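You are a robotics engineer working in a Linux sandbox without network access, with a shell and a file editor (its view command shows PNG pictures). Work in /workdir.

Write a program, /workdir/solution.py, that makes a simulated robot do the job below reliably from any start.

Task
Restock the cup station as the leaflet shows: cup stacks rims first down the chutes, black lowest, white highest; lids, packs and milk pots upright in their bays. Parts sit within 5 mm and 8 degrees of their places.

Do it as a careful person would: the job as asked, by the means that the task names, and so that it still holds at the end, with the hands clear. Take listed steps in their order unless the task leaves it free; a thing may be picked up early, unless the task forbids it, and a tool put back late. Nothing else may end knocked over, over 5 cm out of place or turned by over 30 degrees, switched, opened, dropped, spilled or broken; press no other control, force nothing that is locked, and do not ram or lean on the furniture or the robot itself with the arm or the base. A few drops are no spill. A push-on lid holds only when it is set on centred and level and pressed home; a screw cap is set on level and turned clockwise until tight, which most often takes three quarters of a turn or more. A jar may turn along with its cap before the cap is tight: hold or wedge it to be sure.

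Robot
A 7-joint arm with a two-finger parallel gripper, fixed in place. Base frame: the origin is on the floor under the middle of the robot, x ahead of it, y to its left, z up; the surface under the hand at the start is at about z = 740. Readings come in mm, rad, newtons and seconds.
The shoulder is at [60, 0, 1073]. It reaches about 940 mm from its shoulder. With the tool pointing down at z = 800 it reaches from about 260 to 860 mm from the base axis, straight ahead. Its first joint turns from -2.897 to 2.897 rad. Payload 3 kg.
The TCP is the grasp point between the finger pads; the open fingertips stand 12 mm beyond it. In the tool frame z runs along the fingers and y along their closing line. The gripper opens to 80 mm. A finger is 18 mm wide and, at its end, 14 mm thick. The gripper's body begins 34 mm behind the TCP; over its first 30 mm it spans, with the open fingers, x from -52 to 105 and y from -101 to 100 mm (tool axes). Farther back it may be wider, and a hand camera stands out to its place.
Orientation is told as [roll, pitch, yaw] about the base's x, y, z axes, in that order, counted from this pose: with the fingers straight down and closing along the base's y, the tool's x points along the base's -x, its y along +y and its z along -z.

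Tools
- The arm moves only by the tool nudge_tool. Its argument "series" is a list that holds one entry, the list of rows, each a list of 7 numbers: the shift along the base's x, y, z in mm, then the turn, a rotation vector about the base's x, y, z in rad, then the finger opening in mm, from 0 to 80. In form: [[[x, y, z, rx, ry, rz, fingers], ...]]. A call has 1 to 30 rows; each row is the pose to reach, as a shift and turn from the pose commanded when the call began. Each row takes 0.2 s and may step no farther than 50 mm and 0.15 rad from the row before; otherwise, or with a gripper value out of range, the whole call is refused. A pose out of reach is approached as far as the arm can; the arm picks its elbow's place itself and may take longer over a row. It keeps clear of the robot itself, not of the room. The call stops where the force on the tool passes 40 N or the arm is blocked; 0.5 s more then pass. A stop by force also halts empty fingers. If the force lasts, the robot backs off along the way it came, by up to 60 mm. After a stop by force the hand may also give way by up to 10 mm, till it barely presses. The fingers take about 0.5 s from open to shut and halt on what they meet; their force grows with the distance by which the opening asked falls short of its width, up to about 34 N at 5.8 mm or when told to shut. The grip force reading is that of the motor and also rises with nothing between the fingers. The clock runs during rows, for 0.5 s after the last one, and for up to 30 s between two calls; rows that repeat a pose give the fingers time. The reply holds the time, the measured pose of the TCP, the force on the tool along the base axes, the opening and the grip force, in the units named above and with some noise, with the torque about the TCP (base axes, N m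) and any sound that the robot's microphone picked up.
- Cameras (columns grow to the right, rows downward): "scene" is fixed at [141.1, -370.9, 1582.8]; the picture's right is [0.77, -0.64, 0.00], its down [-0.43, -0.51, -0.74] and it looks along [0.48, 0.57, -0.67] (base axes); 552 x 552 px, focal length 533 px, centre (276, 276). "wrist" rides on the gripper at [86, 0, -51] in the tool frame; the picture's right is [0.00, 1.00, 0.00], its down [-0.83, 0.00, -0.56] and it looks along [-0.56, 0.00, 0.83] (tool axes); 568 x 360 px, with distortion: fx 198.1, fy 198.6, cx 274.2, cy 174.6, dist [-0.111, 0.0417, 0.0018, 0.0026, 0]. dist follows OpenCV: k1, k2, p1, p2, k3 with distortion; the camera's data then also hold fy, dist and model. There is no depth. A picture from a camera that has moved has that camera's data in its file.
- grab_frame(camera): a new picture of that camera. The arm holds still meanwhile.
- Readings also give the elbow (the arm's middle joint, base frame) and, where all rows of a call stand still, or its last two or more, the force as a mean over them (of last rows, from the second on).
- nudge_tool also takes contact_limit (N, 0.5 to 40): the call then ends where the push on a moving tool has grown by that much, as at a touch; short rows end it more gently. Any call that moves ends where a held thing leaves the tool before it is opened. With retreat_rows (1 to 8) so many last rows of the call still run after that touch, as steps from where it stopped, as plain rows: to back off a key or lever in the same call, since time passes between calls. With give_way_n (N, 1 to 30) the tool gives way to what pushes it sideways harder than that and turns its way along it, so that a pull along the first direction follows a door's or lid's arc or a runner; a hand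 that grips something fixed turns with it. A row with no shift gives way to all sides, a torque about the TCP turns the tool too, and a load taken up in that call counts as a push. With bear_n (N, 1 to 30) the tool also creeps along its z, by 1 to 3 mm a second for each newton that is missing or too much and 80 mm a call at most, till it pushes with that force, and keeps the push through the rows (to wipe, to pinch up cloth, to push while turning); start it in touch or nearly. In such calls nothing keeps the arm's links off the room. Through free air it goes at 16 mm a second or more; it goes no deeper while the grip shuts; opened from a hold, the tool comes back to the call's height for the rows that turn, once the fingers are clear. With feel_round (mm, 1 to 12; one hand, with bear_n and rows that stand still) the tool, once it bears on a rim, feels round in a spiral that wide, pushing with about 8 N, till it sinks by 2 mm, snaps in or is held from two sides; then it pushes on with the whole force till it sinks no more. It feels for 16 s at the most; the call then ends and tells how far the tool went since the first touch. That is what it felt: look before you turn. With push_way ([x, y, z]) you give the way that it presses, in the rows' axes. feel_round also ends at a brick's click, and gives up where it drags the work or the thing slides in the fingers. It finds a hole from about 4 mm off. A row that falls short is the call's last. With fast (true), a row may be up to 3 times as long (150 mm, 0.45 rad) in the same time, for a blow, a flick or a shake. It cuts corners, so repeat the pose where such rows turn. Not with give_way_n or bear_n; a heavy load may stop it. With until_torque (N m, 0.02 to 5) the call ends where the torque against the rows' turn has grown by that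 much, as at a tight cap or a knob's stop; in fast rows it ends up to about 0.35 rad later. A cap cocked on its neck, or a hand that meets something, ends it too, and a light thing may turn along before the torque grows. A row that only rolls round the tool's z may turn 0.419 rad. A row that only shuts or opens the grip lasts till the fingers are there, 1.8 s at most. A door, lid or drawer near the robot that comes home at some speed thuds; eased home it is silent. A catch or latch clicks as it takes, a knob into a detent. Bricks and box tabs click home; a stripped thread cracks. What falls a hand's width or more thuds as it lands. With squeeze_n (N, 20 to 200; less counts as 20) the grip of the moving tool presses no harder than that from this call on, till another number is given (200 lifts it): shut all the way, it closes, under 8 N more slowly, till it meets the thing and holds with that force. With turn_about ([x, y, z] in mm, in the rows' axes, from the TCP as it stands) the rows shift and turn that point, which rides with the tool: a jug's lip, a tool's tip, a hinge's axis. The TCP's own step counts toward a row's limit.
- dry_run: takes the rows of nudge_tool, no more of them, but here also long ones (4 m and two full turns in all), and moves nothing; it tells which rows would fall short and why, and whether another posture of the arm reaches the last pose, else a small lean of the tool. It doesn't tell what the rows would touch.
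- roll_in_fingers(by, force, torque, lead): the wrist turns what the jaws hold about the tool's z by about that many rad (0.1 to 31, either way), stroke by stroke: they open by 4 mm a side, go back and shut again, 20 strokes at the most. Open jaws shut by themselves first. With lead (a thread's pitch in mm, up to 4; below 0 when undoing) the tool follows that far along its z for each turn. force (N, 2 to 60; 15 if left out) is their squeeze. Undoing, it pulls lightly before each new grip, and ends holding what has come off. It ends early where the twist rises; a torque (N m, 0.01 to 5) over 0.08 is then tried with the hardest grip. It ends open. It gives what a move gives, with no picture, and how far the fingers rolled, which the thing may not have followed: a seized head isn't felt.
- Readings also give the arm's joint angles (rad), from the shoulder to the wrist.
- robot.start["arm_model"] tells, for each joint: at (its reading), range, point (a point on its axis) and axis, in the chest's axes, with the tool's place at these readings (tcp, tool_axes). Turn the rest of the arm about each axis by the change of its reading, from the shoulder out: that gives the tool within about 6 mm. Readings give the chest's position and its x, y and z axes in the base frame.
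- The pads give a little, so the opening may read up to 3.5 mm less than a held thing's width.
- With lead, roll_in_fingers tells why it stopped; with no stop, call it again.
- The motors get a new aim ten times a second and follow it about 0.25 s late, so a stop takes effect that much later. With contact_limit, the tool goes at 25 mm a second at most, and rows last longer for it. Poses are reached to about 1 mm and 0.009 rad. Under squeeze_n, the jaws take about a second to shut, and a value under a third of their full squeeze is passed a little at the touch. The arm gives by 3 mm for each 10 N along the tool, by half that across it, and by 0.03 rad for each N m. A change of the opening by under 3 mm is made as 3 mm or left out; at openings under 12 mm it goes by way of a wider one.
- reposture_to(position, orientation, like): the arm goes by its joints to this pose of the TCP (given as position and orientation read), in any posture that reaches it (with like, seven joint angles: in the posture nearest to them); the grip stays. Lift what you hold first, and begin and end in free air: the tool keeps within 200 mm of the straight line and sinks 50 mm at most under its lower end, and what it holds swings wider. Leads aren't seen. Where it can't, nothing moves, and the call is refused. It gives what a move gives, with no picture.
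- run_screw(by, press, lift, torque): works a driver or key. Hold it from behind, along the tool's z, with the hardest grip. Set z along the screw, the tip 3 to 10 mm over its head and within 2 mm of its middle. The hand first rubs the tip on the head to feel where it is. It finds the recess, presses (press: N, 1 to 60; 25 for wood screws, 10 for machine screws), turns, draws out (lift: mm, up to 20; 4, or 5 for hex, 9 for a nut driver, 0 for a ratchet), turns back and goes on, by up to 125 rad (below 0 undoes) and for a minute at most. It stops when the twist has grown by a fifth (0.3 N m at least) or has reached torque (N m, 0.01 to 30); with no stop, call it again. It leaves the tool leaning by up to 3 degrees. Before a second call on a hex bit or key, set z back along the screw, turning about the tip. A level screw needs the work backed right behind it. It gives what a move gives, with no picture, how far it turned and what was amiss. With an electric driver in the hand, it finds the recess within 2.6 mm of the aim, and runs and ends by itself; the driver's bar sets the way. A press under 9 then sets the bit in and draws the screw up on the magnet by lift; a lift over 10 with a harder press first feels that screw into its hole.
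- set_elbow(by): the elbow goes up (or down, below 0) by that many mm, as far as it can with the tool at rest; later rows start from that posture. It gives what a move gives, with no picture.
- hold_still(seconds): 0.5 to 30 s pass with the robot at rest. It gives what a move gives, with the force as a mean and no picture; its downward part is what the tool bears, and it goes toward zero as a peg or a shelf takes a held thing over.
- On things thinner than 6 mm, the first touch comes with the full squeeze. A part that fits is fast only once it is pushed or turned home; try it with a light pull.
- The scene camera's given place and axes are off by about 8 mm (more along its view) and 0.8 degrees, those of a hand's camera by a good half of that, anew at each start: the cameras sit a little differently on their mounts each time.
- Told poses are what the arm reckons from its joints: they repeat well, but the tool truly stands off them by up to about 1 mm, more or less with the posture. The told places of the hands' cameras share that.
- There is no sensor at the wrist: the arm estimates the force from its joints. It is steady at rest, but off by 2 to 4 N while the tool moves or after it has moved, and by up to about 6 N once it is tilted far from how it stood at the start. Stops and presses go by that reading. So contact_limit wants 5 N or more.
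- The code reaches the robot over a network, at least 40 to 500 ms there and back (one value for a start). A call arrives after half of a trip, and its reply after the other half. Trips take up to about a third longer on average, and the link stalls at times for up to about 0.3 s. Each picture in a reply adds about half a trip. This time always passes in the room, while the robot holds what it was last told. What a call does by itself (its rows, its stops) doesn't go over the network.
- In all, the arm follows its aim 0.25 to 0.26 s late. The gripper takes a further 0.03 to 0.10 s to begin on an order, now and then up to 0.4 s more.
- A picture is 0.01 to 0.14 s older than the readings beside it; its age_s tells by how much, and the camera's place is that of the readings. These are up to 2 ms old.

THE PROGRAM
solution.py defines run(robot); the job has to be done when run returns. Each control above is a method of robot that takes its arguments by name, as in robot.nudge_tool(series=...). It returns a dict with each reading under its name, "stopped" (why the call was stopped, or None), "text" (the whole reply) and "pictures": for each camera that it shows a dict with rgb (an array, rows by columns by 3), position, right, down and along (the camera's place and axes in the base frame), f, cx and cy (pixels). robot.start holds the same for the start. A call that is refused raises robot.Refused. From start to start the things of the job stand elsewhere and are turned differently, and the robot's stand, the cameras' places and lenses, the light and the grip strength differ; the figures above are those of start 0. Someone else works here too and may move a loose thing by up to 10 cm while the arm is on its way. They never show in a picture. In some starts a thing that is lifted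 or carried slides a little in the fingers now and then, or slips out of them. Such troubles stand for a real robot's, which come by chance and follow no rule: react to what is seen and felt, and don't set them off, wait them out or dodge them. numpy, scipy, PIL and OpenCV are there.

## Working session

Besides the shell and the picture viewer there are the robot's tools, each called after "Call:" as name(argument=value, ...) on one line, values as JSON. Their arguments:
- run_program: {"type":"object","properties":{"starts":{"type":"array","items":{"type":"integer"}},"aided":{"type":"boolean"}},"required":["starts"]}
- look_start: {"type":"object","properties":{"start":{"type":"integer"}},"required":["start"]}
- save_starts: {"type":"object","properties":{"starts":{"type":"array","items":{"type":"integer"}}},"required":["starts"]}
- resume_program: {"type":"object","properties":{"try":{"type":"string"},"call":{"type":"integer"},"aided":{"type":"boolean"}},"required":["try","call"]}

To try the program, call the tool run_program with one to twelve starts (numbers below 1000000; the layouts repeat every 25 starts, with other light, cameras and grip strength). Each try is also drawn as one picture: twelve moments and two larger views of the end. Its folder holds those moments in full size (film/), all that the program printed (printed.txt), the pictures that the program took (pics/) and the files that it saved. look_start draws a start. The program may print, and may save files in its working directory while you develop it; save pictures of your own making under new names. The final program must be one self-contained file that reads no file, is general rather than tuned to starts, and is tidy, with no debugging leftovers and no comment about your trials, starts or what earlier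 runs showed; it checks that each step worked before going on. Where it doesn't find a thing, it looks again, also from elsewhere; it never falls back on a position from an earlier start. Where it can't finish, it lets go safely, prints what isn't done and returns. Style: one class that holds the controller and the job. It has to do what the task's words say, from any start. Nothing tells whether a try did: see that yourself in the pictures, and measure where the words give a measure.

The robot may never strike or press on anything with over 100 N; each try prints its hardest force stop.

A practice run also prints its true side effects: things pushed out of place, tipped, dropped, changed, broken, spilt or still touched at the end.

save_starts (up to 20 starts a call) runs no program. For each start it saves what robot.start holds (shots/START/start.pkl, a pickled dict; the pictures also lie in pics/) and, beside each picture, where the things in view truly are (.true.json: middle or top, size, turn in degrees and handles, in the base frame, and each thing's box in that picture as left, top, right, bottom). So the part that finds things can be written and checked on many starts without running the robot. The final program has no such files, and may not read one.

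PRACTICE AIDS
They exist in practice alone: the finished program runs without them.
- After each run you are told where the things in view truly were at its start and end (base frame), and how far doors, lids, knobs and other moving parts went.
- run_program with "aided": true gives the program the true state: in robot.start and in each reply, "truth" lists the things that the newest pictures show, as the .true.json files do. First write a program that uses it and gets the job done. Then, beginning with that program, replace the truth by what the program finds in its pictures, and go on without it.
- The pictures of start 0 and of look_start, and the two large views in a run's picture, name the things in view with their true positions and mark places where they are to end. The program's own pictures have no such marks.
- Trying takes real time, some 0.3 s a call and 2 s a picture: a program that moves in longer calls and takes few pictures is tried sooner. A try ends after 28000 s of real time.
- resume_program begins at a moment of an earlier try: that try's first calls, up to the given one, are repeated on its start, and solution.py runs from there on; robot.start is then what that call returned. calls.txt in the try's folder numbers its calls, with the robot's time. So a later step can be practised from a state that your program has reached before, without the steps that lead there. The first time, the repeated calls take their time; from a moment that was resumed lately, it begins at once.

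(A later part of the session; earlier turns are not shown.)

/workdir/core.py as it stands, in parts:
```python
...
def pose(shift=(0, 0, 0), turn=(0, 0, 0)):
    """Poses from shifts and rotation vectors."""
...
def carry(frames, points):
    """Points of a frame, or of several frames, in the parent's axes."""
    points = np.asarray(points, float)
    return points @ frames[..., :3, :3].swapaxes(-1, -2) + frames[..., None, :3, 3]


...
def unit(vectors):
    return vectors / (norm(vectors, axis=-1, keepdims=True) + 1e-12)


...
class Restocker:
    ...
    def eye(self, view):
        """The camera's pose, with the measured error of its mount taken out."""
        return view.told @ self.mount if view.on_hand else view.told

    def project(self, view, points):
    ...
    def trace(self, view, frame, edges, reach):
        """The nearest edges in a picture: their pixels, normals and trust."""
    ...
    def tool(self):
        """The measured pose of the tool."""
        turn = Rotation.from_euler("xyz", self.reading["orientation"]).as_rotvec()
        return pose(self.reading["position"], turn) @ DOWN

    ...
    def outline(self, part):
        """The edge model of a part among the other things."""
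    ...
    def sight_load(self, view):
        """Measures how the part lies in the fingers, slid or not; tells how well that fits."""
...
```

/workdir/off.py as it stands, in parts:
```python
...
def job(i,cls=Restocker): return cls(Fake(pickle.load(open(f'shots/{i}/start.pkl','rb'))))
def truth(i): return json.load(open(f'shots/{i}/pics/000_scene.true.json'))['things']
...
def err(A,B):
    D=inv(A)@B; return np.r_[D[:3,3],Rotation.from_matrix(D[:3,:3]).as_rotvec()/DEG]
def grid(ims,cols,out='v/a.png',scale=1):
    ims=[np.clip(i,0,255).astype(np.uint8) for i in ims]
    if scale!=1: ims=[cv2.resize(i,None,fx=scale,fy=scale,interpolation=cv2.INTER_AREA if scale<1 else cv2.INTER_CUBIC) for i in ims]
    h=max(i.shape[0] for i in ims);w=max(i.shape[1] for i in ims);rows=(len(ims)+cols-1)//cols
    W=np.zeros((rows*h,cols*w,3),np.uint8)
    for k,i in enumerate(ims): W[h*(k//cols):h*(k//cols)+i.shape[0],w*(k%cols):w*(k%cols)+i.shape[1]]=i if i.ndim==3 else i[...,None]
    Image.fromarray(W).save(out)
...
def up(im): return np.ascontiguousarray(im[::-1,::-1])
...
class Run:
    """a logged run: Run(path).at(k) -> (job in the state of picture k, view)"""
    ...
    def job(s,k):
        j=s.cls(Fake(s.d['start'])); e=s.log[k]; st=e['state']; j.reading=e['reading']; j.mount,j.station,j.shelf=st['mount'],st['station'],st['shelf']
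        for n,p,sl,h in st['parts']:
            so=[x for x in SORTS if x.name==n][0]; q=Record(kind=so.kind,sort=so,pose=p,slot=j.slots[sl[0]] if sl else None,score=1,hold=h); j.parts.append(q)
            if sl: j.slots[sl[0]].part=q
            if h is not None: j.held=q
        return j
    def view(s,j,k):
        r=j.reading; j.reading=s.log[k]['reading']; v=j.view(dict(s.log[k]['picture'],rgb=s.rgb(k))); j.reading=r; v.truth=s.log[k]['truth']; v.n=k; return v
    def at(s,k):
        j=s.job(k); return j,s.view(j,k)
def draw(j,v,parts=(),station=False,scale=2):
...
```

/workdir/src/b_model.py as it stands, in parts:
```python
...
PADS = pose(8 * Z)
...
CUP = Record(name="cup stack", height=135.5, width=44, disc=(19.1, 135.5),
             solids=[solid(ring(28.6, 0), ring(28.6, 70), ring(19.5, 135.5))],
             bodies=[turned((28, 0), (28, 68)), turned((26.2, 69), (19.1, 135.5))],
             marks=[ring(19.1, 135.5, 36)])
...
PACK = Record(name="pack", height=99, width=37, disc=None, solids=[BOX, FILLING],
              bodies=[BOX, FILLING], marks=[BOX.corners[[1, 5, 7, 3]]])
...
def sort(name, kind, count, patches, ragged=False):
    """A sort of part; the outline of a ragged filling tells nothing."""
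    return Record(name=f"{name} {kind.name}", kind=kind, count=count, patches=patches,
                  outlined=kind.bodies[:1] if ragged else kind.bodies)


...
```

Call:
run_program(starts=[2,3,13,15,22,23], aided=true)

```text
start 2: the program ran to its end; ended at 440 s after 248 calls; force stops 0; side effects: rs cups a2 is still touched; picture: runs/012_start2/film.png
truly, at the start (base frame, mm): cup station middle [507.0, -186.0, 837.0], turned -136.0 degrees; black espresso cup stack middle [726.0, 42.0, 808.0], turned -138.0 degrees; brown espresso cup stack middle [851.0, 53.0, 808.0], turned 21.0 degrees; white espresso cup stack middle [680.0, 189.0, 808.0], turned 122.0 degrees; black espresso cup stack middle [768.0, -77.0, 808.0], turned 135.0 degrees; brown espresso cup stack middle [540.0, 113.0, 808.0], turned -71.0 degrees; white espresso cup stack middle [759.0, 117.0, 808.0], turned -137.0 degrees; black espresso lid stack middle [119.0, -427.0, 763.0], turned 20.0 degrees; white espresso lid stack middle [136.0, -297.0, 763.0], turned -34.0 degrees; black espresso lid stack middle [245.0, -189.0, 763.0], turned 12.0 degrees; stirrer pack middle [399.0, -51.0, 789.0], turned -140.0 degrees; stirrer pack middle [166.0, -564.0, 789.0], turned -173.0 degrees; sugar pack middle [351.0, -491.0, 789.0], turned 126.0 degrees; sugar pack middle [191.0, -363.0, 789.0], turned -111.0 degrees; coffee pack middle [468.0, -514.0, 789.0], turned -120.0 degrees; coffee pack middle [439.0, -591.0, 789.0], turned 78.0 degrees
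truly, at the end (base frame, mm): cup station middle [507.0, -186.0, 837.0], turned -136.0 degrees; black espresso cup stack middle [343.0, -265.0, 821.0], turned 84.0 degrees; brown espresso cup stack middle [373.0, -301.0, 869.0], turned -140.0 degrees; white espresso cup stack middle [345.0, -264.0, 997.0], turned 85.0 degrees; black espresso cup stack middle [592.0, -24.0, 820.0], turned 36.0 degrees; brown espresso cup stack middle [625.0, -57.0, 868.0], turned -161.0 degrees; white espresso cup stack middle [657.0, -93.0, 915.0], turned -110.0 degrees; black espresso lid stack middle [119.0, -427.0, 763.0], turned 20.0 degrees; white espresso lid stack middle [136.0, -297.0, 763.0], turned -34.0 degrees; black espresso lid stack middle [245.0, -189.0, 763.0], turned 12.0 degrees; stirrer pack middle [399.0, -51.0, 789.0], turned -140.0 degrees; stirrer pack middle [166.0, -564.0, 789.0], turned -173.0 degrees; sugar pack middle [351.0, -491.0, 789.0], turned 126.0 degrees; sugar pack middle [191.0, -363.0, 789.0], turned -111.0 degrees; coffee pack middle [468.0, -514.0, 789.0], turned -120.0 degrees; coffee pack middle [439.0, -591.0, 789.0], turned 78.0 degrees
5 slid; 5 the white cup stack does not go in [175. -81. 299.]; ERR Setback('the white cup stack does not go in')
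374 439.6

start 3: the program ran to its end; ended at 359 s after 249 calls; force stops 0; side effects: rs cups a1 is still touched; picture: runs/012_start3/film.png
truly, at the start (base frame, mm): cup station middle [538.0, 243.0, 837.0], turned -88.0 degrees; black espresso cup stack middle [527.0, 521.0, 808.0], turned -93.0 degrees; brown espresso cup stack middle [632.0, 655.0, 808.0], turned -170.0 degrees; white espresso cup stack middle [436.0, 666.0, 808.0], turned -60.0 degrees; black espresso cup stack middle [722.0, 534.0, 808.0], turned -144.0 degrees; brown espresso cup stack middle [442.0, 519.0, 808.0], turned -91.0 degrees; white espresso cup stack middle [624.0, 567.0, 808.0], turned -70.0 degrees; black espresso lid stack middle [364.0, -163.0, 763.0], turned 48.0 degrees; white espresso lid stack middle [454.0, -43.0, 763.0], turned -96.0 degrees; black espresso lid stack middle [359.0, 52.0, 763.0], turned 174.0 degrees; stirrer pack middle [636.0, -86.0, 789.0], turned -144.0 degrees; stirrer pack middle [478.0, -127.0, 789.0], turned -54.0 degrees; sugar pack middle [542.0, -243.0, 789.0], turned -85.0 degrees; sugar pack middle [558.0, -112.0, 789.0], turned 71.0 degrees; coffee pack middle [653.0, -11.0, 789.0], turned -137.0 degrees; coffee pack middle [552.0, -52.0, 789.0], turned 92.0 degrees
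truly, at the end (base frame, mm): cup station middle [540.0, 243.0, 837.0], turned -88.0 degrees; black espresso cup stack middle [475.0, 415.0, 820.0], turned -162.0 degrees; brown espresso cup stack middle [456.0, 66.0, 960.0], turned 33.0 degrees; white espresso cup stack middle [570.0, 418.0, 915.0], turned -41.0 degrees; black espresso cup stack middle [489.0, 64.0, 820.0], turned -10.0 degrees; brown espresso cup stack middle [523.0, 416.0, 868.0], turned 166.0 degrees; black espresso lid stack middle [364.0, -163.0, 763.0], turned 48.0 degrees; white espresso lid stack middle [454.0, -43.0, 763.0], turned -96.0 degrees; black espresso lid stack middle [359.0, 52.0, 763.0], turned 174.0 degrees; stirrer pack middle [636.0, -86.0, 789.0], turned -144.0 degrees; stirrer pack middle [478.0, -127.0, 789.0], turned -54.0 degrees; sugar pack middle [542.0, -243.0, 789.0], turned -85.0 degrees; sugar pack middle [558.0, -112.0, 789.0], turned 71.0 degrees; coffee pack middle [653.0, -11.0, 789.0], turned -137.0 degrees; coffee pack middle [552.0, -52.0, 789.0], turned 92.0 degrees; milk pot middle [366.0, 329.0, 753.0], turned -133.0 degrees
4 the brown cup stack does not go in [ 175. -118.  256.]; ERR Setback('the brown cup stack does not go in')
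331 359.4

start 13: the program ran to its end; ended at 961 s after 626 calls; force stops 0; side effects: none; picture: runs/012_start13/film.png
truly, at the start (base frame, mm): cup station middle [490.0, 402.0, 837.0], turned -43.0 degrees; black espresso cup stack middle [296.0, 631.0, 808.0], turned -52.0 degrees; brown espresso cup stack middle [239.0, 733.0, 808.0], turned -66.0 degrees; white espresso cup stack middle [76.0, 580.0, 808.0], turned -44.0 degrees; black espresso cup stack middle [344.0, 754.0, 808.0], turned 106.0 degrees; brown espresso cup stack middle [170.0, 535.0, 808.0], turned -66.0 degrees; white espresso cup stack middle [181.0, 663.0, 808.0], turned -31.0 degrees; black espresso lid stack middle [644.0, 16.0, 763.0], turned -52.0 degrees; white espresso lid stack middle [567.0, 112.0, 763.0], turned -45.0 degrees; black espresso lid stack middle [468.0, 97.0, 763.0], turned -44.0 degrees; stirrer pack middle [806.0, 289.0, 789.0], turned 125.0 degrees; stirrer pack middle [771.0, 198.0, 789.0], turned -163.0 degrees; sugar pack middle [715.0, 237.0, 789.0], turned -52.0 degrees; sugar pack middle [716.0, 65.0, 789.0], turned -88.0 degrees; coffee pack middle [569.0, -39.0, 789.0], turned -57.0 degrees; coffee pack middle [849.0, 91.0, 789.0], turned -140.0 degrees
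truly, at the end (base frame, mm): cup station middle [490.0, 402.0, 837.0], turned -43.0 degrees; black espresso cup stack middle [324.0, 479.0, 820.0], turned -149.0 degrees; brown espresso cup stack middle [610.0, 275.0, 868.0], turned -28.0 degrees; white espresso cup stack middle [391.0, 547.0, 915.0], turned -163.0 degrees; black espresso cup stack middle [577.0, 240.0, 821.0], turned -14.0 degrees; brown espresso cup stack middle [357.0, 514.0, 868.0], turned -76.0 degrees; white espresso cup stack middle [642.0, 309.0, 916.0], turned -110.0 degrees; black espresso lid stack middle [424.0, 436.0, 771.0], turned 12.0 degrees; white espresso lid stack middle [473.0, 386.0, 771.0], turned -35.0 degrees; black espresso lid stack middle [527.0, 338.0, 771.0], turned -123.0 degrees; stirrer pack middle [478.0, 466.0, 841.0], turned 137.0 degrees; stirrer pack middle [454.0, 488.0, 841.0], turned 137.0 degrees; sugar pack middle [723.0, 229.0, 789.0], turned -53.0 degrees; sugar pack middle [504.0, 441.0, 841.0], turned -43.0 degrees; coffee pack middle [553.0, 393.0, 841.0], turned -43.0 degrees; coffee pack middle [578.0, 369.0, 841.0], turned 137.0 degrees
0 slid; 4 slid; 9 the sugar pack slipped out of the fingers [280.  34. 218.]; 16 slid; 710 960.6

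start 15: the program ran to its end; ended at 767 s after 533 calls; force stops 0; side effects: none; picture: runs/012_start15/film.png
truly, at the start (base frame, mm): cup station middle [454.0, 461.0, 837.0], turned -53.0 degrees; black espresso cup stack middle [235.0, 642.0, 808.0], turned -48.0 degrees; brown espresso cup stack middle [309.0, 793.0, 808.0], turned -65.0 degrees; white espresso cup stack middle [80.0, 638.0, 808.0], turned -47.0 degrees; black espresso cup stack middle [154.0, 844.0, 808.0], turned -79.0 degrees; brown espresso cup stack middle [158.0, 592.0, 808.0], turned -55.0 degrees; white espresso cup stack middle [159.0, 712.0, 808.0], turned -61.0 degrees; black espresso lid stack middle [650.0, 110.0, 763.0], turned -73.0 degrees; white espresso lid stack middle [589.0, 176.0, 763.0], turned -46.0 degrees; black espresso lid stack middle [546.0, 80.0, 763.0], turned -51.0 degrees; stirrer pack middle [672.0, 266.0, 789.0], turned -6.0 degrees; stirrer pack middle [447.0, 223.0, 789.0], turned 50.0 degrees; sugar pack middle [857.0, 245.0, 789.0], turned -92.0 degrees; sugar pack middle [771.0, 336.0, 789.0], turned 12.0 degrees; coffee pack middle [386.0, 260.0, 789.0], turned 86.0 degrees; coffee pack middle [726.0, 57.0, 789.0], turned 39.0 degrees
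truly, at the end (base frame, mm): cup station middle [454.0, 461.0, 837.0], turned -53.0 degrees; black espresso cup stack middle [303.0, 565.0, 821.0], turned -112.0 degrees; brown espresso cup stack middle [552.0, 316.0, 868.0], turned 90.0 degrees; white espresso cup stack middle [82.0, 653.0, 808.0], turned -46.0 degrees; black espresso cup stack middle [150.0, 835.0, 808.0], turned -78.0 degrees; brown espresso cup stack middle [158.0, 590.0, 808.0], turned -57.0 degrees; black espresso lid stack middle [480.0, 391.0, 771.0], turned 25.0 degrees; white espresso lid stack middle [670.0, 137.0, 763.0], turned -38.0 degrees; black espresso lid stack middle [394.0, 504.0, 771.0], turned -32.0 degrees; stirrer pack middle [432.0, 553.0, 841.0], turned -52.0 degrees; stirrer pack middle [453.0, 525.0, 841.0], turned 128.0 degrees; sugar pack middle [857.0, 245.0, 789.0], turned -92.0 degrees; sugar pack middle [474.0, 497.0, 841.0], turned -53.0 degrees; coffee pack middle [537.0, 415.0, 841.0], turned 127.0 degrees; coffee pack middle [516.0, 442.0, 841.0], turned -53.0 degrees; milk pot middle [340.0, 468.0, 764.0], turned 142.0 degrees
1 the brown cup stack slipped out of the fingers [-284. -158.  301.]; 3 the black cup stack slipped out of the fingers [-482.  -11.  165.]; 5 the white cup stack slipped out of the fingers [-369. -189.  161.]; 14 the white lid stack is not in the fingers [311. -64.  42.]; 17 the milk pot slipped out of the fingers [ -74. -222.  121.]; 564 767.2

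start 22: the program ran to its end; ended at 345 s after 208 calls; force stops 0; side effects: rs cups a1 is still touched; picture: runs/012_start22/film.png
truly, at the start (base frame, mm): cup station middle [524.0, 200.0, 837.0], turned -90.0 degrees; black espresso cup stack middle [566.0, 477.0, 808.0], turned -83.0 degrees; brown espresso cup stack middle [712.0, 577.0, 808.0], turned 86.0 degrees; white espresso cup stack middle [355.0, 553.0, 808.0], turned -76.0 degrees; black espresso cup stack middle [692.0, 470.0, 808.0], turned 42.0 degrees; brown espresso cup stack middle [444.0, 478.0, 808.0], turned -80.0 degrees; white espresso cup stack middle [604.0, 559.0, 808.0], turned -104.0 degrees; black espresso lid stack middle [392.0, -216.0, 763.0], turned -49.0 degrees; white espresso lid stack middle [349.0, 203.0, 763.0], turned 104.0 degrees; black espresso lid stack middle [323.0, -115.0, 763.0], turned 97.0 degrees; stirrer pack middle [659.0, -75.0, 789.0], turned -58.0 degrees; stirrer pack middle [557.0, -291.0, 789.0], turned 178.0 degrees; sugar pack middle [723.0, -76.0, 789.0], turned 21.0 degrees; sugar pack middle [409.0, -71.0, 789.0], turned 108.0 degrees; coffee pack middle [769.0, -247.0, 789.0], turned 69.0 degrees; coffee pack middle [521.0, -214.0, 789.0], turned -122.0 degrees
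truly, at the end (base frame, mm): cup station middle [524.0, 200.0, 837.0], turned -90.0 degrees; black espresso cup stack middle [465.0, 28.0, 823.0], turned -162.0 degrees; brown espresso cup stack middle [425.0, 25.0, 943.0], turned 168.0 degrees; white espresso cup stack middle [561.0, 374.0, 915.0], turned -56.0 degrees; black espresso cup stack middle [467.0, 374.0, 821.0], turned -85.0 degrees; brown espresso cup stack middle [514.0, 374.0, 868.0], turned 176.0 degrees; white espresso cup stack middle [604.0, 559.0, 808.0], turned -104.0 degrees; black espresso lid stack middle [392.0, -216.0, 763.0], turned -49.0 degrees; white espresso lid stack middle [349.0, 203.0, 763.0], turned 104.0 degrees; black espresso lid stack middle [323.0, -115.0, 763.0], turned 97.0 degrees; stirrer pack middle [659.0, -75.0, 789.0], turned -58.0 degrees; stirrer pack middle [557.0, -291.0, 789.0], turned 178.0 degrees; sugar pack middle [723.0, -76.0, 789.0], turned 21.0 degrees; sugar pack middle [409.0, -71.0, 789.0], turned 108.0 degrees; coffee pack middle [769.0, -247.0, 789.0], turned 69.0 degrees; coffee pack middle [521.0, -214.0, 789.0], turned -122.0 degrees
4 slid; 4 the brown cup stack does not go in [ 175. -124.  244.]; ERR Setback('the brown cup stack does not go in')
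309 344.8

start 23: the program ran to its end; ended at 288 s after 185 calls; force stops 0; side effects: rs cups a0 is still touched; picture: runs/012_start23/film.png
truly, at the start (base frame, mm): cup station middle [502.0, 211.0, 837.0], turned -86.0 degrees; black espresso cup stack middle [479.0, 487.0, 808.0], turned -94.0 degrees; brown espresso cup stack middle [578.0, 646.0, 808.0], turned -127.0 degrees; white espresso cup stack middle [320.0, 560.0, 808.0], turned -12.0 degrees; black espresso cup stack middle [577.0, 500.0, 808.0], turned 28.0 degrees; brown espresso cup stack middle [377.0, 481.0, 808.0], turned -86.0 degrees; white espresso cup stack middle [415.0, 605.0, 808.0], turned -119.0 degrees; black espresso lid stack middle [384.0, -156.0, 763.0], turned -75.0 degrees; white espresso lid stack middle [397.0, -55.0, 763.0], turned -88.0 degrees; black espresso lid stack middle [285.0, -100.0, 763.0], turned -87.0 degrees; stirrer pack middle [302.0, -179.0, 789.0], turned -32.0 degrees; stirrer pack middle [658.0, -146.0, 789.0], turned 180.0 degrees; sugar pack middle [589.0, -55.0, 789.0], turned 140.0 degrees; sugar pack middle [486.0, -86.0, 789.0], turned -36.0 degrees; coffee pack middle [396.0, -263.0, 789.0], turned 136.0 degrees; coffee pack middle [498.0, -155.0, 789.0], turned 67.0 degrees
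truly, at the end (base frame, mm): cup station middle [504.0, 211.0, 837.0], turned -86.0 degrees; black espresso cup stack middle [382.0, 29.0, 915.0], turned 159.0 degrees; brown espresso cup stack middle [578.0, 646.0, 808.0], turned -127.0 degrees; white espresso cup stack middle [320.0, 560.0, 808.0], turned -12.0 degrees; black espresso cup stack middle [434.0, 381.0, 821.0], turned -65.0 degrees; brown espresso cup stack middle [481.0, 384.0, 868.0], turned 168.0 degrees; white espresso cup stack middle [529.0, 388.0, 915.0], turned -85.0 degrees; black espresso lid stack middle [384.0, -156.0, 763.0], turned -75.0 degrees; white espresso lid stack middle [397.0, -55.0, 763.0], turned -88.0 degrees; black espresso lid stack middle [285.0, -100.0, 763.0], turned -87.0 degrees; stirrer pack middle [302.0, -179.0, 789.0], turned -32.0 degrees; stirrer pack middle [658.0, -146.0, 789.0], turned 180.0 degrees; sugar pack middle [589.0, -55.0, 789.0], turned 140.0 degrees; sugar pack middle [486.0, -86.0, 789.0], turned -36.0 degrees; coffee pack middle [396.0, -263.0, 789.0], turned 136.0 degrees; coffee pack middle [498.0, -155.0, 789.0], turned 67.0 degrees
3 the black cup stack does not go in [ 177. -165.  209.]; ERR Setback('the black cup stack does not go in')
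258 288.4
```

```bash
cd /workdir; f(){ cut -c1-118 runs/012_start$1/notes.txt | sed 's/stopped in row/r/; s/the force on the tool changed by as much as was ask.*\[/touch [/; s/ room.*//'; }; echo S15; f 15 | grep -v -E 'stat|PUT' | paste -sd' ' | sed 's/\[[0-9]*\] TAKE/\nTAKE/g; s/\[[0-9]*\]   //g; s/  */ /g' | cut -c1-420
```

```text
S15
[15] cal 0.89 0.79 [15] parts 19 
TAKE black cup stack [-276.8 -64.9 0. ] width 42.8 load 0.86 [ 1.1 1.7 0.3 -0. -1.4 -0.1] load 0.76 [-2.8 1.3 8. 0.1 1.6 -0. ] load 0.84 [-1.8 1.6 7.2 0.1 1. 0. ] [20] short 0.87 
TAKE brown cup stack [-282.7 -156.9 0. ] width 42.8 STOP r 8: the held thing left the tool; the commanded pose is [0.9, 1.5, -1.0] [24] SETBACK the brown cup stack slipped out of the fingers 
TAKE white cup stack [-378.1 -83.5 0. ] width 42.8 load 0.74 [-2.8 1.5 0.1 0.1 -0.3 -0.2] load 0.75 [-1.9 1.6 -0.2 -0. 0.3 -0.3] load 0.79 [-1.9 1.6 -0.7 0.3 0.2 -0.3] [33] short 0.56 
TAKE black cup stack [-485.7 -7.7 0. ] width 43.5 STOP r 4: the held thing left the tool; the commanded pose is [0.8, 1.7, -2.3] [37] SETBACK the black cup stack slipped out of the fingers 
TAKE brown cup stack [-351.4 84.8 0. ] width 43.2 load 0.81 [-0.8 -0.2 0.1 0.3 -0.5 0.4] load 0.83 [-0.3 1.7 -0.1 0.1 -0.7 0.2] load 0.81 [-0.4 2. 0. 0.1 -0.4 0.3] [46] short 0.31 
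TAKE white cup stack [-367.5 -190.3 0. ] width 42.5 STOP r 4: the held thing left the tool; the commanded pose is [0.8, 1.0, -0.2] [50] SETBACK the white cup stack slipped out of the fingers 
TAKE stirrer pack [287.1 53.7 0. ] width 35.4 load 0.68 [-1.2 0.5 0.4 0.1 -0. 0.2] load 0.79 [-1.7 1.2 1.2 -0.1 0.7 -0. ] load 0.69 [-1.4 1.4 1.1 -0.1 0.6 -0.2] [59] short 0.66 
TAKE stirrer pack [ 184.5 -151.1 0. ] width 35.0 load 0.8 [-0.6 1.4 1. 0.2 0.2 0.2] load 0.82 [-1.3 0.8 0.7 0.4 0. 0.2] load 0.85 [-1.1 1.3 0.6 0.5 -0.2 0.4] [66] short 0.63 
TAKE sugar pack [292.2 174.9 0. ] width 35.4 load 0.91 [-0.9 0.7 1.1 0.2 0.1 0.2] load 0.9 [-1.5 1.5 1.5 -0.1 0.2 -0. ] load 0.79 [-1.5 0.7 2. 0. 0.3 0.2] [73] short 0.83 [75] NO PLAN 9 
TAKE coffee pack [486.7 -29.7 0. ] width 35.4 load 0.99 [-2.4 1.6 1.9 -0. 0.8 -0. ] load 0.88 [-1.5 0.3 1.6 0.2 0.8 0. ] load 0.67 [-1.5 0.2 1.3 0.2 0.8 0.1] STOP r 5: touch [0.4, 0.0, 2.1] [80] short 23.03 load 0.67 [-1.7 0.5 1.2 0.3 0.7 0.2] STOP r 5: touch [0.2, 1.2, 1.4] [81] short 23.47 load 0.69 [-1.5 0.7 1.2 0.4 0.8 0.2] [82] short 0.61 
TAKE coffee pack [ 118.3 -176.9 0. ] width 35.4 load 0.96 [-1.3 1.7 2. -0.2 0.1 -0. ] load 0.98 [-1.9 1.6 1.9 0. -0.1 0.1] load 0.87 [-2. 1.5 1.9 0.2 0.1 0.1] [89] short 0.72 
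TAKE black lid stack [ 357.5 -159.2 0. ] width 59.8 load 0.68 [-1.7 1.3 1.2 -0.2 0. 0.3] load 0.68 [-1.9 2.4 1.3 0.3 0.6 -0.1] load 0.53 [-1.4 1.2 0.9 0.6 0.5 -0.3] [96] short 0.53 
TAKE black lid stack [397.4 -57.8 0. ] width 59.2 load 0.57 [-1.9 0.9 2.1 -0.6 1.6 -1. ] load 0.63 [-1.2 0.4 2.7 0.3 0.1 -0. ] load 0.72 [-0.9 0.3 2.7 0.4 -0.2 -0.1] [103] short 0.59 
TAKE white lid stack [307.3 -66.5 0. ] width 0.0 [107] SETBACK the white lid stack is not in the fingers 
TAKE milk pot [-239.8 -244.6 0. ] width 36.7 load 0.6 [ 0.7 0.6 0.1 0.3 0.5 -0.1] load 0.6 [ 2.9 1.2 -1.5 0.4 -0.2 -0.1] load 0.76 [ 3.1 1.3 -1.2 -0.2 0.4 0.1] [116] short 0.86 
TAKE milk pot [ 20. -189. 0.] width 36.7 load 0.67 [ 2.7 1.4 -1.2 0. 1.4 0. ] load 0.76 [ 2.9 -0.3 -1.6 -0. 1.7 -0. ] load 0.78 [ 3.1 0.5 -1.8 -0.4 1.8 -0.1] [123] short 0.96 
TAKE milk pot [ -75.1 -221.3 0. ] width 37.1 STOP r 3: the held thing left the tool; the commanded pose is [0.2, 1.0, -1.8] [127] SETBACK the milk pot slipped out of the fingers 
TAKE milk pot [-136.4 -238.1 0. ] width 36.7 load 0.71 [ 2.1 1.6 -1.4 -0.2 0.9 0. ] load 0.71 [2.7 1.3 0.1 0. 1.1 0. ] load 0.78 [ 3.3 2. -0.5 -0.2 1.2 0.1] [136] short 0.39
```

```bash
cd /workdir; f(){ cut -c1-118 runs/012_start$1/notes.txt | sed 's/stopped in row/r/; s/the force on the tool changed by as much as was ask.*\[/touch [/; s/ room.*q/ q/'; }; for s in 3 22 23; do echo S$s; f $s | tac | sed '/TAKE/q' | tac | head -24; done
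```

```text
S3
[48] TAKE brown cup stack [-408.   104.6    0. ] q [ 1.   1.  -0.   0.7 -0.8  1.1 -1.8]
[50]   width 43.2
[51]   load 0.73 [-0.7  0.6  0.  -0.   0.1  0.3]
[51] PUT 4 q [ 0.2 -0.5  0.   2.7  0.   1.   0.1]
[52]   load 0.9 [ -4.5   0.1  -4.7   0.  -19.7   0.8]
[52]   stat 0.88 [ 0.4 -0.1  0.5  0.1]
[53]   load 0.74 [-3.3  0.1  6.1  0.1 -7.8  0.7]
[53]   stat 0.92 [0.5 0.3 0.6 0.2]
[53]   STOP r 11: touch [0.6, -0.6, 0.7]
[53] short 70.07
[54]   load 0.84 [-1.1 -0.   4.8  0.2 -7.4  0.7]
[54]   stat 0.92 [0.4 0.5 0.4 0.2]
[54]   STOP r 10: touch [0.4, 1.2, -0.6]
[54] short 72.91
[55]   load 0.77 [-1.  -0.2  5.3  0.2 -7.1  0.5]
[55]   stat 0.93 [0.3 0.4 0.2 0.2]
[55]   STOP r 10: touch [1.6, -0.6, -0.6]
[55] short 72.24
[56]   load 0.89 [-2.5 -0.   8.7  0.1 -7.1  0.6]
[56]   stat 0.94 [0.7 0.4 0.3 0.3]
[56]   STOP r 7: touch [1.1, -0.9, 0.6]
[56] short 88.13
[57]   load 0.93 [-1.6  0.1  8.8  0.1 -7.8  0.5]
[57]   stat 0.94 [0.3 0.7 0.2 0.2]
S22
[43] TAKE brown cup stack [-375.9  187.1    0. ] q [0.6 0.8 0.  1.1 0.8 1.  1.7]
[45]   width 43.4
[46]   load 0.92 [-3.8  0.1  0.3 -0.1 -6.8 -0.1]
[46] PUT 4 q [ 0.1 -0.5  0.   2.7  0.   1.1  0.1]
[47]   load 0.7 [-3.6  0.5 -0.4 -0.1 -6.6 -0. ]
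[47]   stat 0.93 [ 0.1 -0.4  0.6  0. ]
[48]   load 0.88 [-1.9  0.8 -1.7 -0.  -7.   0.2]
[48]   stat 0.95 [ 0.5 -0.4  0.4 -0. ]
[48]   STOP r 6: touch [-0.2, 2.1, 2.2]
[48] short 94.35
[49]   load 0.9 [-2.3  0.9 -2.2 -0.  -7.3  0.2]
[49]   stat 0.93 [ 0.6 -0.6  0.6  0. ]
[49]   STOP r 6: touch [0.1, 1.0, 2.6]
[49] short 93.71
[50]   load 0.83 [-2.6  1.6 -1.9 -0.3 -6.  -0.1]
[50]   stat 0.93 [ 0.3 -0.5  0.5  0. ]
[50]   STOP r 6: touch [0.1, 1.0, 0.3]
[50] short 93.72
[51]   load 0.73 [-5.3  2.  -2.1 -0.2 -8.3 -0.1]
[51]   stat 0.9 [ 0.2 -0.3  0.3  0. ]
[51]   STOP r 6: touch [0.5, 0.1, 1.2]
[51] short 91.75
[52]   load 0.91 [-3.6  1.4 -2.5 -0.4 -7.1 -0.3]
[52]   stat 0.94 [ 0.5 -0.5  0.6 -0. ]
S23
[36] TAKE black cup stack [-276.4   -6.3    0. ] q [ 1.1  1.  -0.   0.7 -0.7  2.2 -0.9]
[38]   width 43.4
[39]   load 0.88 [-0.7  0.6  1.   0.1  0.6  0.4]
[39] PUT 3 q [ 0.1 -0.6  0.   2.7  0.   1.3  0. ]
[40]   load 0.74 [-2.7  0.7  7.9  0.1 10.1  0.3]
[40]   stat 0.97 [ 0.3 -0.4  0.5 -0. ]
[41]   load 0.66 [-1.5  0.9  7.2  0.1 10.9  0.3]
[41]   stat 0.94 [ 0.  -0.3  0.4  0.1]
[41]   STOP r 7: touch [-1.4, -0.3, 2.7]
[41] short 88.48
[42]   load 0.78 [-0.4  1.4  5.2  0.1  5.   0.5]
[42]   stat 0.96 [0.3 0.5 0.3 0.1]
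[42]   STOP r 6: touch [-1.4, -1.3, -0.8]
[42] short 92.48
[43]   load 0.81 [-2.5  1.7  9.4  0.1 12.3  0.5]
[43]   stat 0.91 [ 0.3 -0.1  0.9  0.1]
[43]   STOP r 8: touch [-0.7, -0.2, -0.3]
[43] short 85.31
[44]   load 0.91 [-2.9  1.8  8.   0.2  4.4  0.9]
[44]   stat 0.96 [0.4 0.6 0.6 0.2]
[44]   STOP r 7: touch [-1.7, 1.5, 0.2]
[44] short 87.47
[45]   load 0.94 [-2.5  1.8  8.2  0.3  4.6  1. ]
[45]   stat 0.91 [0.7 1.  0.7 0.3]
```

```bash
cd /workdir; cat > q5.py <<'E'
from off import *
ims=[]
for name,ks in (('012_start3',(50,51,52)),('012_start22',(45,47)),('012_start23',(39,))):
    R=Run(name)
    for k in ks:
        j,v=R.at(k); j.sight_load(v); p=j.held
        t=min(v.truth,key=lambda t:norm(np.array(t['centre'])-carry(p.pose,[Z*68])[0]))
        print(name,k,'true-est',np.array(t['centre'])-carry(p.pose,[Z*67.75])[0],'tilt',t['tilt'],round(np.degrees(np.arccos(p.pose[2,2])),1),j.reading['grip_width'],'hold',err(PADS,p.hold))
        ims.append(up(draw(j,v,[p],scale=3))[120:640,640:1120])
grid(ims,3,scale=0.85)
E
python3 q5.py
```

```text
012_start3 50 true-est [0.28 1.   0.15] tilt 1 0.3 43.2 hold [-78.33   0.21  77.98  -0.39 135.13   0.1 ]
012_start3 51 true-est [-12.8    0.09 -17.46] tilt 45 64.8 43.2 hold [-103.92   -1.12   42.27   -0.81  115.28    0.37]
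012_start3 52 true-est [1.43 0.21 6.53] tilt 38 32.9 43.2 hold [-90.82  -1.06  72.65  -0.73 127.24   0.48]
012_start22 45 true-est [-0.82  6.93  2.78] tilt 0 6.7 43.4 hold [-90.22   0.34  68.31   0.05 128.2   -0.12]
012_start22 47 true-est [-5.62 -0.91 -4.79] tilt 38 45.4 43.4 hold [-88.53   0.54  66.03  -0.22 128.03   0.05]
012_start23 39 true-est [ 3.71  0.28 11.38] tilt 45 35.1 43.4 hold [-86.84   0.17  78.72  -0.26 130.11   0.25]
```

View /workdir/v/a.png

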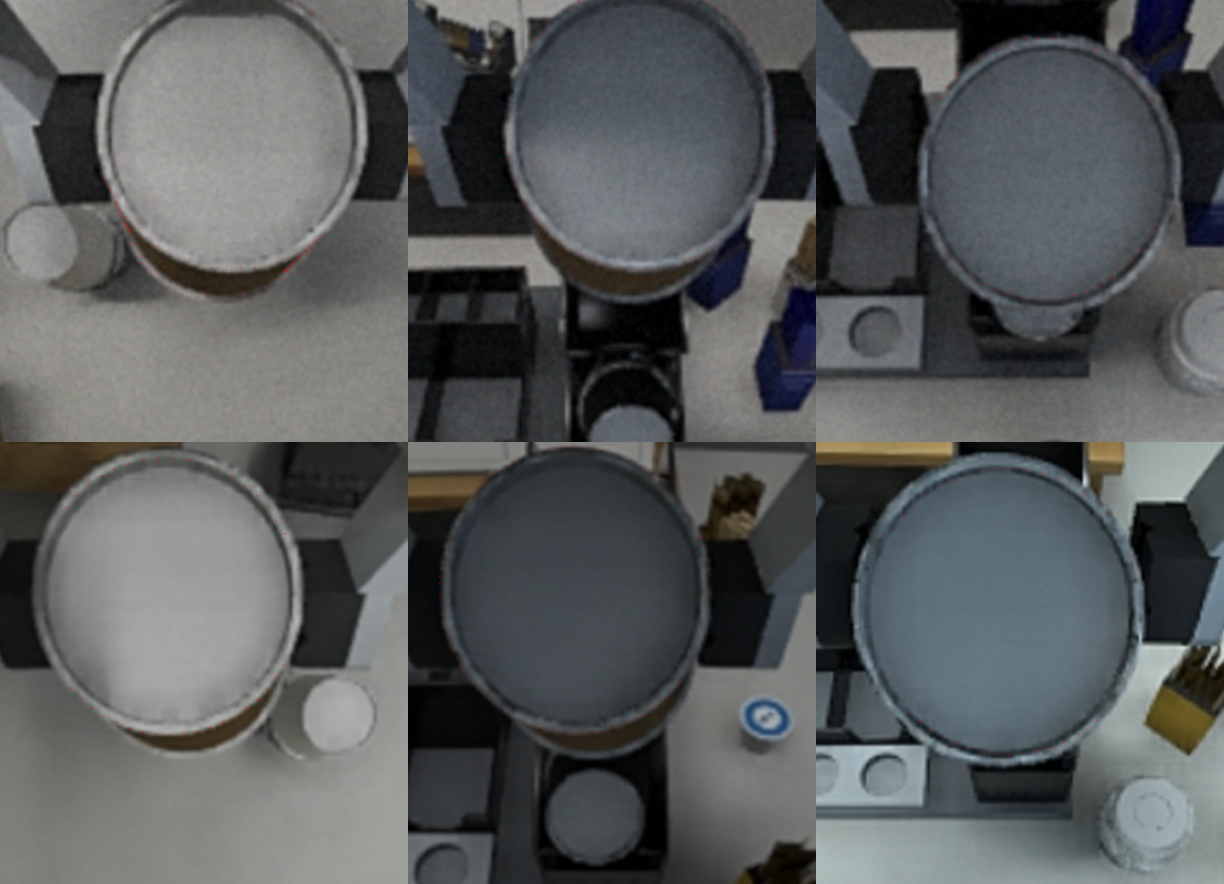

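```bash
cd /workdir; cat > q6.py <<'E'
from off import *
def held_rows(name):
    R=Run(name); nom=None
    for k,e in enumerate(R.log):
        h=[p for p in e['state']['parts'] if p[3] is not None]
        if not h: nom=None; continue
        j=R.job(k); p=j.held
        if nom is None: nom=p.hold
        F=j.tool()@nom; c=carry(F,[Z*p.kind.height/2])[0]
        ts=[t for t in (e['truth'] or []) if norm(np.array(t['centre'])-c)<45]
        if not ts: yield R,k,j,nom,None,None; continue
        t=min(ts,key=lambda t:norm(np.array(t['centre'])-c))
        yield R,k,j,nom,(np.array(t['centre'])-c)@F[:3,:3],t['tilt']-np.degrees(np.arccos(min(1,F[2,2])))
if __name__=='__main__':
  for name in sys.argv[1:]:
    D={}
    for R,k,j,nom,d,dt in held_rows(name):
        if d is None: continue
        p=j.held
        if norm(d)>3.5 or abs(dt)>2: print(name,k,R.log[k]['tag'],p.sort.name,'lean',round(np.degrees(np.arcsin(nom[0,2]))),'d',d.round(),'dtilt',round(dt),'w',j.reading['grip_width'])
        else: D.setdefault(p.kind.name,[]).append(d)
    print(name,{k:(np.mean(v,0).round(1),np.std(v,0).round(1)) for k,v in D.items()})
E
python3 q6.py 012_start{2,3,13,15,22,23} | cut -c1-330
```

```text
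012_start2 55 5 aim white cup stack lean 45 d [-1. -0. -0.] dtilt -2 w 43.6
012_start2 56 5 aim white cup stack lean 45 d [-1. -0. -1.] dtilt -2 w 43.2
012_start2 59 5 aim white cup stack lean 45 d [-3. -0. -1.] dtilt -3 w 43.2
012_start2 {'cup stack': (array([-0.4, -0.1, -0.1]), array([0.7, 0.4, 0.6]))}
012_start3 44 3 aim black cup stack lean 30 d [0. 1. 1.] dtilt 2 w 40.5
012_start3 45 3 aim black cup stack lean 30 d [1. 2. 1.] dtilt 3 w 40.6
012_start3 46 3 put black cup stack lean 30 d [-0.  1.  1.] dtilt 3 w 40.6
012_start3 52 4 aim brown cup stack lean 45 d [ 8. -0. -1.] dtilt 13 w 43.2
012_start3 53 4 aim brown cup stack lean 45 d [ 8. -0.  0.] dtilt 13 w 43.0
012_start3 54 4 aim brown cup stack lean 45 d [7. 0. 0.] dtilt 13 w 43.0
012_start3 55 4 aim brown cup stack lean 45 d [ 7. -0. -0.] dtilt 13 w 43.0
012_start3 56 4 aim brown cup stack lean 45 d [ 7. -0.  0.] dtilt 14 w 43.0
012_start3 57 4 aim brown cup stack lean 45 d [ 8.  1. -0.] dtilt 15 w 42.9
012_start3 {'cup stack': (array([-0. ,  0.3,  0.1]), array([0.9, 0.5, 0.6]))}
012_start13 21 0 aim black cup stack lean 45 d [-3.  1.  1.] dtilt -3 w 43.2
012_start13 22 0 aim black cup stack lean 45 d [-4.  1.  1.] dtilt -5 w 43.2
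012_start13 23 0 aim black cup stack lean 45 d [-5.  1.  1.] dtilt -5 w 43.2
012_start13 24 0 aim black cup stack lean 45 d [-5.  1.  2.] dtilt -5 w 43.2
012_start13 25 0 put black cup stack lean 45 d [-4.  1.  1.] dtilt -6 w 43.2
012_start13 50 4 take brown cup stack lean 30 d [-3.  1. -3.] dtilt 2 w 41.8
012_start13 51 4 aim brown cup stack lean 30 d [-2. -0. -4.] dtilt 1 w 41.8
012_start13 52 4 aim brown cup stack lean 30 d [-1.  0. -4.] dtilt 1 w 41.8
012_start13 53 4 put brown cup stack lean 30 d [-2.  0. -4.] dtilt 2 w 41.8
012_start13 {'cup stack': (array([-0.1,  0.3,  0.1]), array([1.2, 0.4, 0.6])), 'pack': (array([-0.3,  0.1, -0. ]), array([0.5, 0.5, 0.5])), 'lid stack': (array([0.3, 0.3, 0. ]), array([1.6, 0.2, 0.5]))}
012_start15 18 0 aim black cup stack lean 30 d [-3. -1. -7.] dtilt -1 w 41.1
012_start15 19 0 aim black cup stack lean 30 d [-3. -1. -7.] dtilt -1 w 41.1
012_start15 20 0 put black cup stack lean 30 d [-3. -1. -6.] dtilt -1 w 41.1
012_start15 {'cup stack': (array([ 0.8, -0.2,  0.1]), array([1. , 0.4, 0.6])), 'pack': (array([-0.4, -0. ,  0.2]), array([0.8, 0.4, 0.4])), 'lid stack': (array([ 0.3,  0.2, -0.3]), array([1.9, 0.3, 0.4]))}
012_start22 50 4 aim brown cup stack lean 45 d [-2.  0.  1.] dtilt -4 w 43.4
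012_start22 51 4 aim brown cup stack lean 45 d [-0. -0.  0.] dtilt -3 w 43.4
012_start22 52 4 aim brown cup stack lean 45 d [-2. -0. -0.] dtilt -4 w 43.4
012_start22 {'cup stack': (array([-0.4, -0.2,  0.2]), array([0.9, 0.5, 0.5]))}
012_start23 42 3 aim black cup stack lean 60 d [0. 0. 0.] dtilt 3 w 43.2
012_start23 43 3 aim black cup stack lean 60 d [ 0.  1. -1.] dtilt 3 w 43.4
012_start23 44 3 aim black cup stack lean 60 d [ 1.  0. -0.] dtilt 5 w 43.2
012_start23 45 3 aim black cup stack lean 60 d [ 2. -0. -1.] dtilt 6 w 43.4
012_start23 {'cup stack': (array([-0.5,  0.3, -0.1]), array([1.2, 0.4, 0.5]))}
```

```bash
cd /workdir; cat > q7.py <<'E'
from q6 import *
print({t['name']:t['size'] for t in truth(0)})
# mean outward offset (mm) of traced edges against the nominal model, by edge group
acc={}
for name in ('011_start1','012_start13','012_start15'):
    for R,k,j,nom,d,dt in held_rows(name):
        p=j.held
        if p.kind is CUP or (d is not None and (norm(d)>3.5 or abs(dt)>2)) or 'put' in R.log[k]['tag']: continue
        v=R.view(j,k); F=v.tool@nom; E=j.outline(p)(v,F); px,n,tr=j.trace(v,F,E,5)
        P=carry(F,E[:,:3]); off=((j.project(v,P)-px)*n).sum(1)*((P-j.eye(v)[:3,3])@j.eye(v)[:3,2])/198
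        T=carry(nom,E[:,:3]); r=norm(E[:,:2],axis=1); L=carry(nom,[[0,0,0]])[0]
        for e,o,w,t,rr in zip(E,off,tr,T,r):
            if w<0.8: continue
            if p.kind is PACK:
                g=('vert' if abs(e[5])>.9 else 'alongy' if abs(e[4])>.9 else 'alongx')+(' z%d'%round(e[2]) if abs(e[5])<.9 else (' box' if e[2]<58 else ' fill'))+(' near' if (e[:3]*(1,0,0))@nom[0,:3]>0 else ' far')
            else:
                u=unit(e[:3]*(1,1,0))@nom[:3,:3].T; g=f'r{rr:.0f} z{e[2]:.0f} '+('side' if abs(u[1])>.7 else 'near' if u[0]>0 else 'far') if abs(e[5])<.3 else 'vert'
            acc.setdefault((p.sort.name,g),[]).append(o)
for k in sorted(acc):
    if len(acc[k])>40: print(k,len(acc[k]),np.percentile(acc[k],[25,50,75]))
E
python3 q7.py
cat > q8.py <<'E'
from off import *
ims=[]
for name,ks in (('012_start15',(93,95,96,97)),('012_start15',(113,115,116,117)),('012_start13',(-34,-32,-31,-29))):
    R=Run(name)
    for k in ks:
        k%=len(R.log); j,v=R.at(k); print(k,R.log[k]['tag'],end='; ')
        ims.append(up(draw(j,v,[j.held] if j.held else [],scale=2))[150:500,400:780])
grid(ims,4,scale=0.85)
E
python3 q8.py
```

```text
{'cup station': [420.0, 222.0, 194.0], 'black espresso cup stack': [56.0, 56.0, 136.0], 'brown espresso cup stack': [56.0, 56.0, 136.0], 'white espresso cup stack': [56.0, 56.0, 136.0], 'black espresso lid stack': [61.0, 61.0, 46.0], 'white espresso lid stack': [61.0, 61.0, 46.0], 'stirrer pack': [29.0, 44.0, 99.0], 'sugar pack': [29.0, 44.0, 99.0], 'coffee pack': [29.0, 44.0, 99.0]}
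('black lid stack', 'r25 z46 far') 539 [-1.97 -0.73 -0.29]
('black lid stack', 'r25 z46 near') 250 [-0.36 -0.14 -0.01]
('black lid stack', 'r25 z46 side') 655 [-0.87 -0.44 -0.1 ]
('black lid stack', 'r26 z39 near') 187 [0.61 0.81 1.02]
('black lid stack', 'r26 z39 side') 82 [-0.12  0.21  1.  ]
('black lid stack', 'r30 z0 near') 275 [-1.04 -0.27  0.54]
('black lid stack', 'r30 z0 side') 118 [-1.87 -0.1   0.45]
('black lid stack', 'r30 z38 side') 73 [-1.61 -0.82  0.15]
('black lid stack', 'vert') 376 [-0.92  0.18  0.61]
('coffee pack', 'alongx z58 far') 62 [-1.41 -0.31  0.01]
('coffee pack', 'alongx z58 near') 376 [-1.61 -1.05  0.08]
('coffee pack', 'alongy z0 near') 271 [-0.44 -0.38  0.34]
('coffee pack', 'alongy z58 near') 393 [-0.39 -0.19  0.1 ]
('coffee pack', 'vert box near') 1072 [-1.31 -0.27  0.48]
('milk pot', 'r13 z0 near') 225 [0.66 1.11 1.54]
('milk pot', 'r13 z0 side') 154 [0.69 1.31 1.79]
('milk pot', 'r16 z26 far') 326 [-0.15  0.49  1.25]
('milk pot', 'r16 z26 near') 320 [-0.14  0.28  0.7 ]
('milk pot', 'r16 z26 side') 382 [-0.01  0.51  1.18]
('milk pot', 'r19 z24 near') 332 [-1.22 -0.77 -0.36]
('milk pot', 'r19 z24 side') 82 [-0.95 -0.47  0.85]
('milk pot', 'r19 z26 far') 379 [-0.91 -0.18  0.38]
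('milk pot', 'r19 z26 side') 156 [-1.12 -0.3   0.24]
('milk pot', 'vert') 398 [0.12 0.97 1.7 ]
('stirrer pack', 'alongx z58 far') 127 [-1.3  -0.83 -0.45]
('stirrer pack', 'alongx z58 near') 334 [-1.53 -0.82 -0.32]
('stirrer pack', 'alongx z99 far') 61 [-0.36  0.4   1.06]
('stirrer pack', 'alongy z0 near') 310 [-0.65 -0.21  0.21]
('stirrer pack', 'alongy z58 near') 642 [-0.3   0.45  1.08]
('stirrer pack', 'alongy z99 far') 254 [-0.16  0.37  0.96]
('stirrer pack', 'vert box near') 905 [-0.68 -0.36 -0.08]
('stirrer pack', 'vert fill near') 215 [-0.72 -0.15  0.17]
('sugar pack', 'alongx z58 near') 189 [-1.16 -0.49  0.4 ]
('sugar pack', 'alongy z0 near') 165 [-0.35 -0.13  1.02]
('sugar pack', 'alongy z58 near') 174 [-0.27  0.1   0.37]
('sugar pack', 'vert box near') 494 [-0.97 -0.29  0.74]
('white lid stack', 'r25 z46 far') 143 [-0.52  0.46  0.65]
('white lid stack', 'r25 z46 side') 154 [-0.3   0.38  0.91]
('white lid stack', 'r26 z39 near') 79 [0.97 1.22 1.38]
('white lid stack', 'r30 z0 near') 92 [-0.94 -0.62 -0.46]
('white lid stack', 'r30 z0 side') 50 [-0.73 -0.27  0.25]
('white lid stack', 'vert') 105 [-0.6  -0.04  0.65]
93 12 take; 95 12 aim; 96 12 put; 97 12 put; 113 15 take; 115 15 aim; 116 15 put; 117 15 put; 118 14 take; 120 14 aim; 121 14 aim; 123 14 put; 
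```

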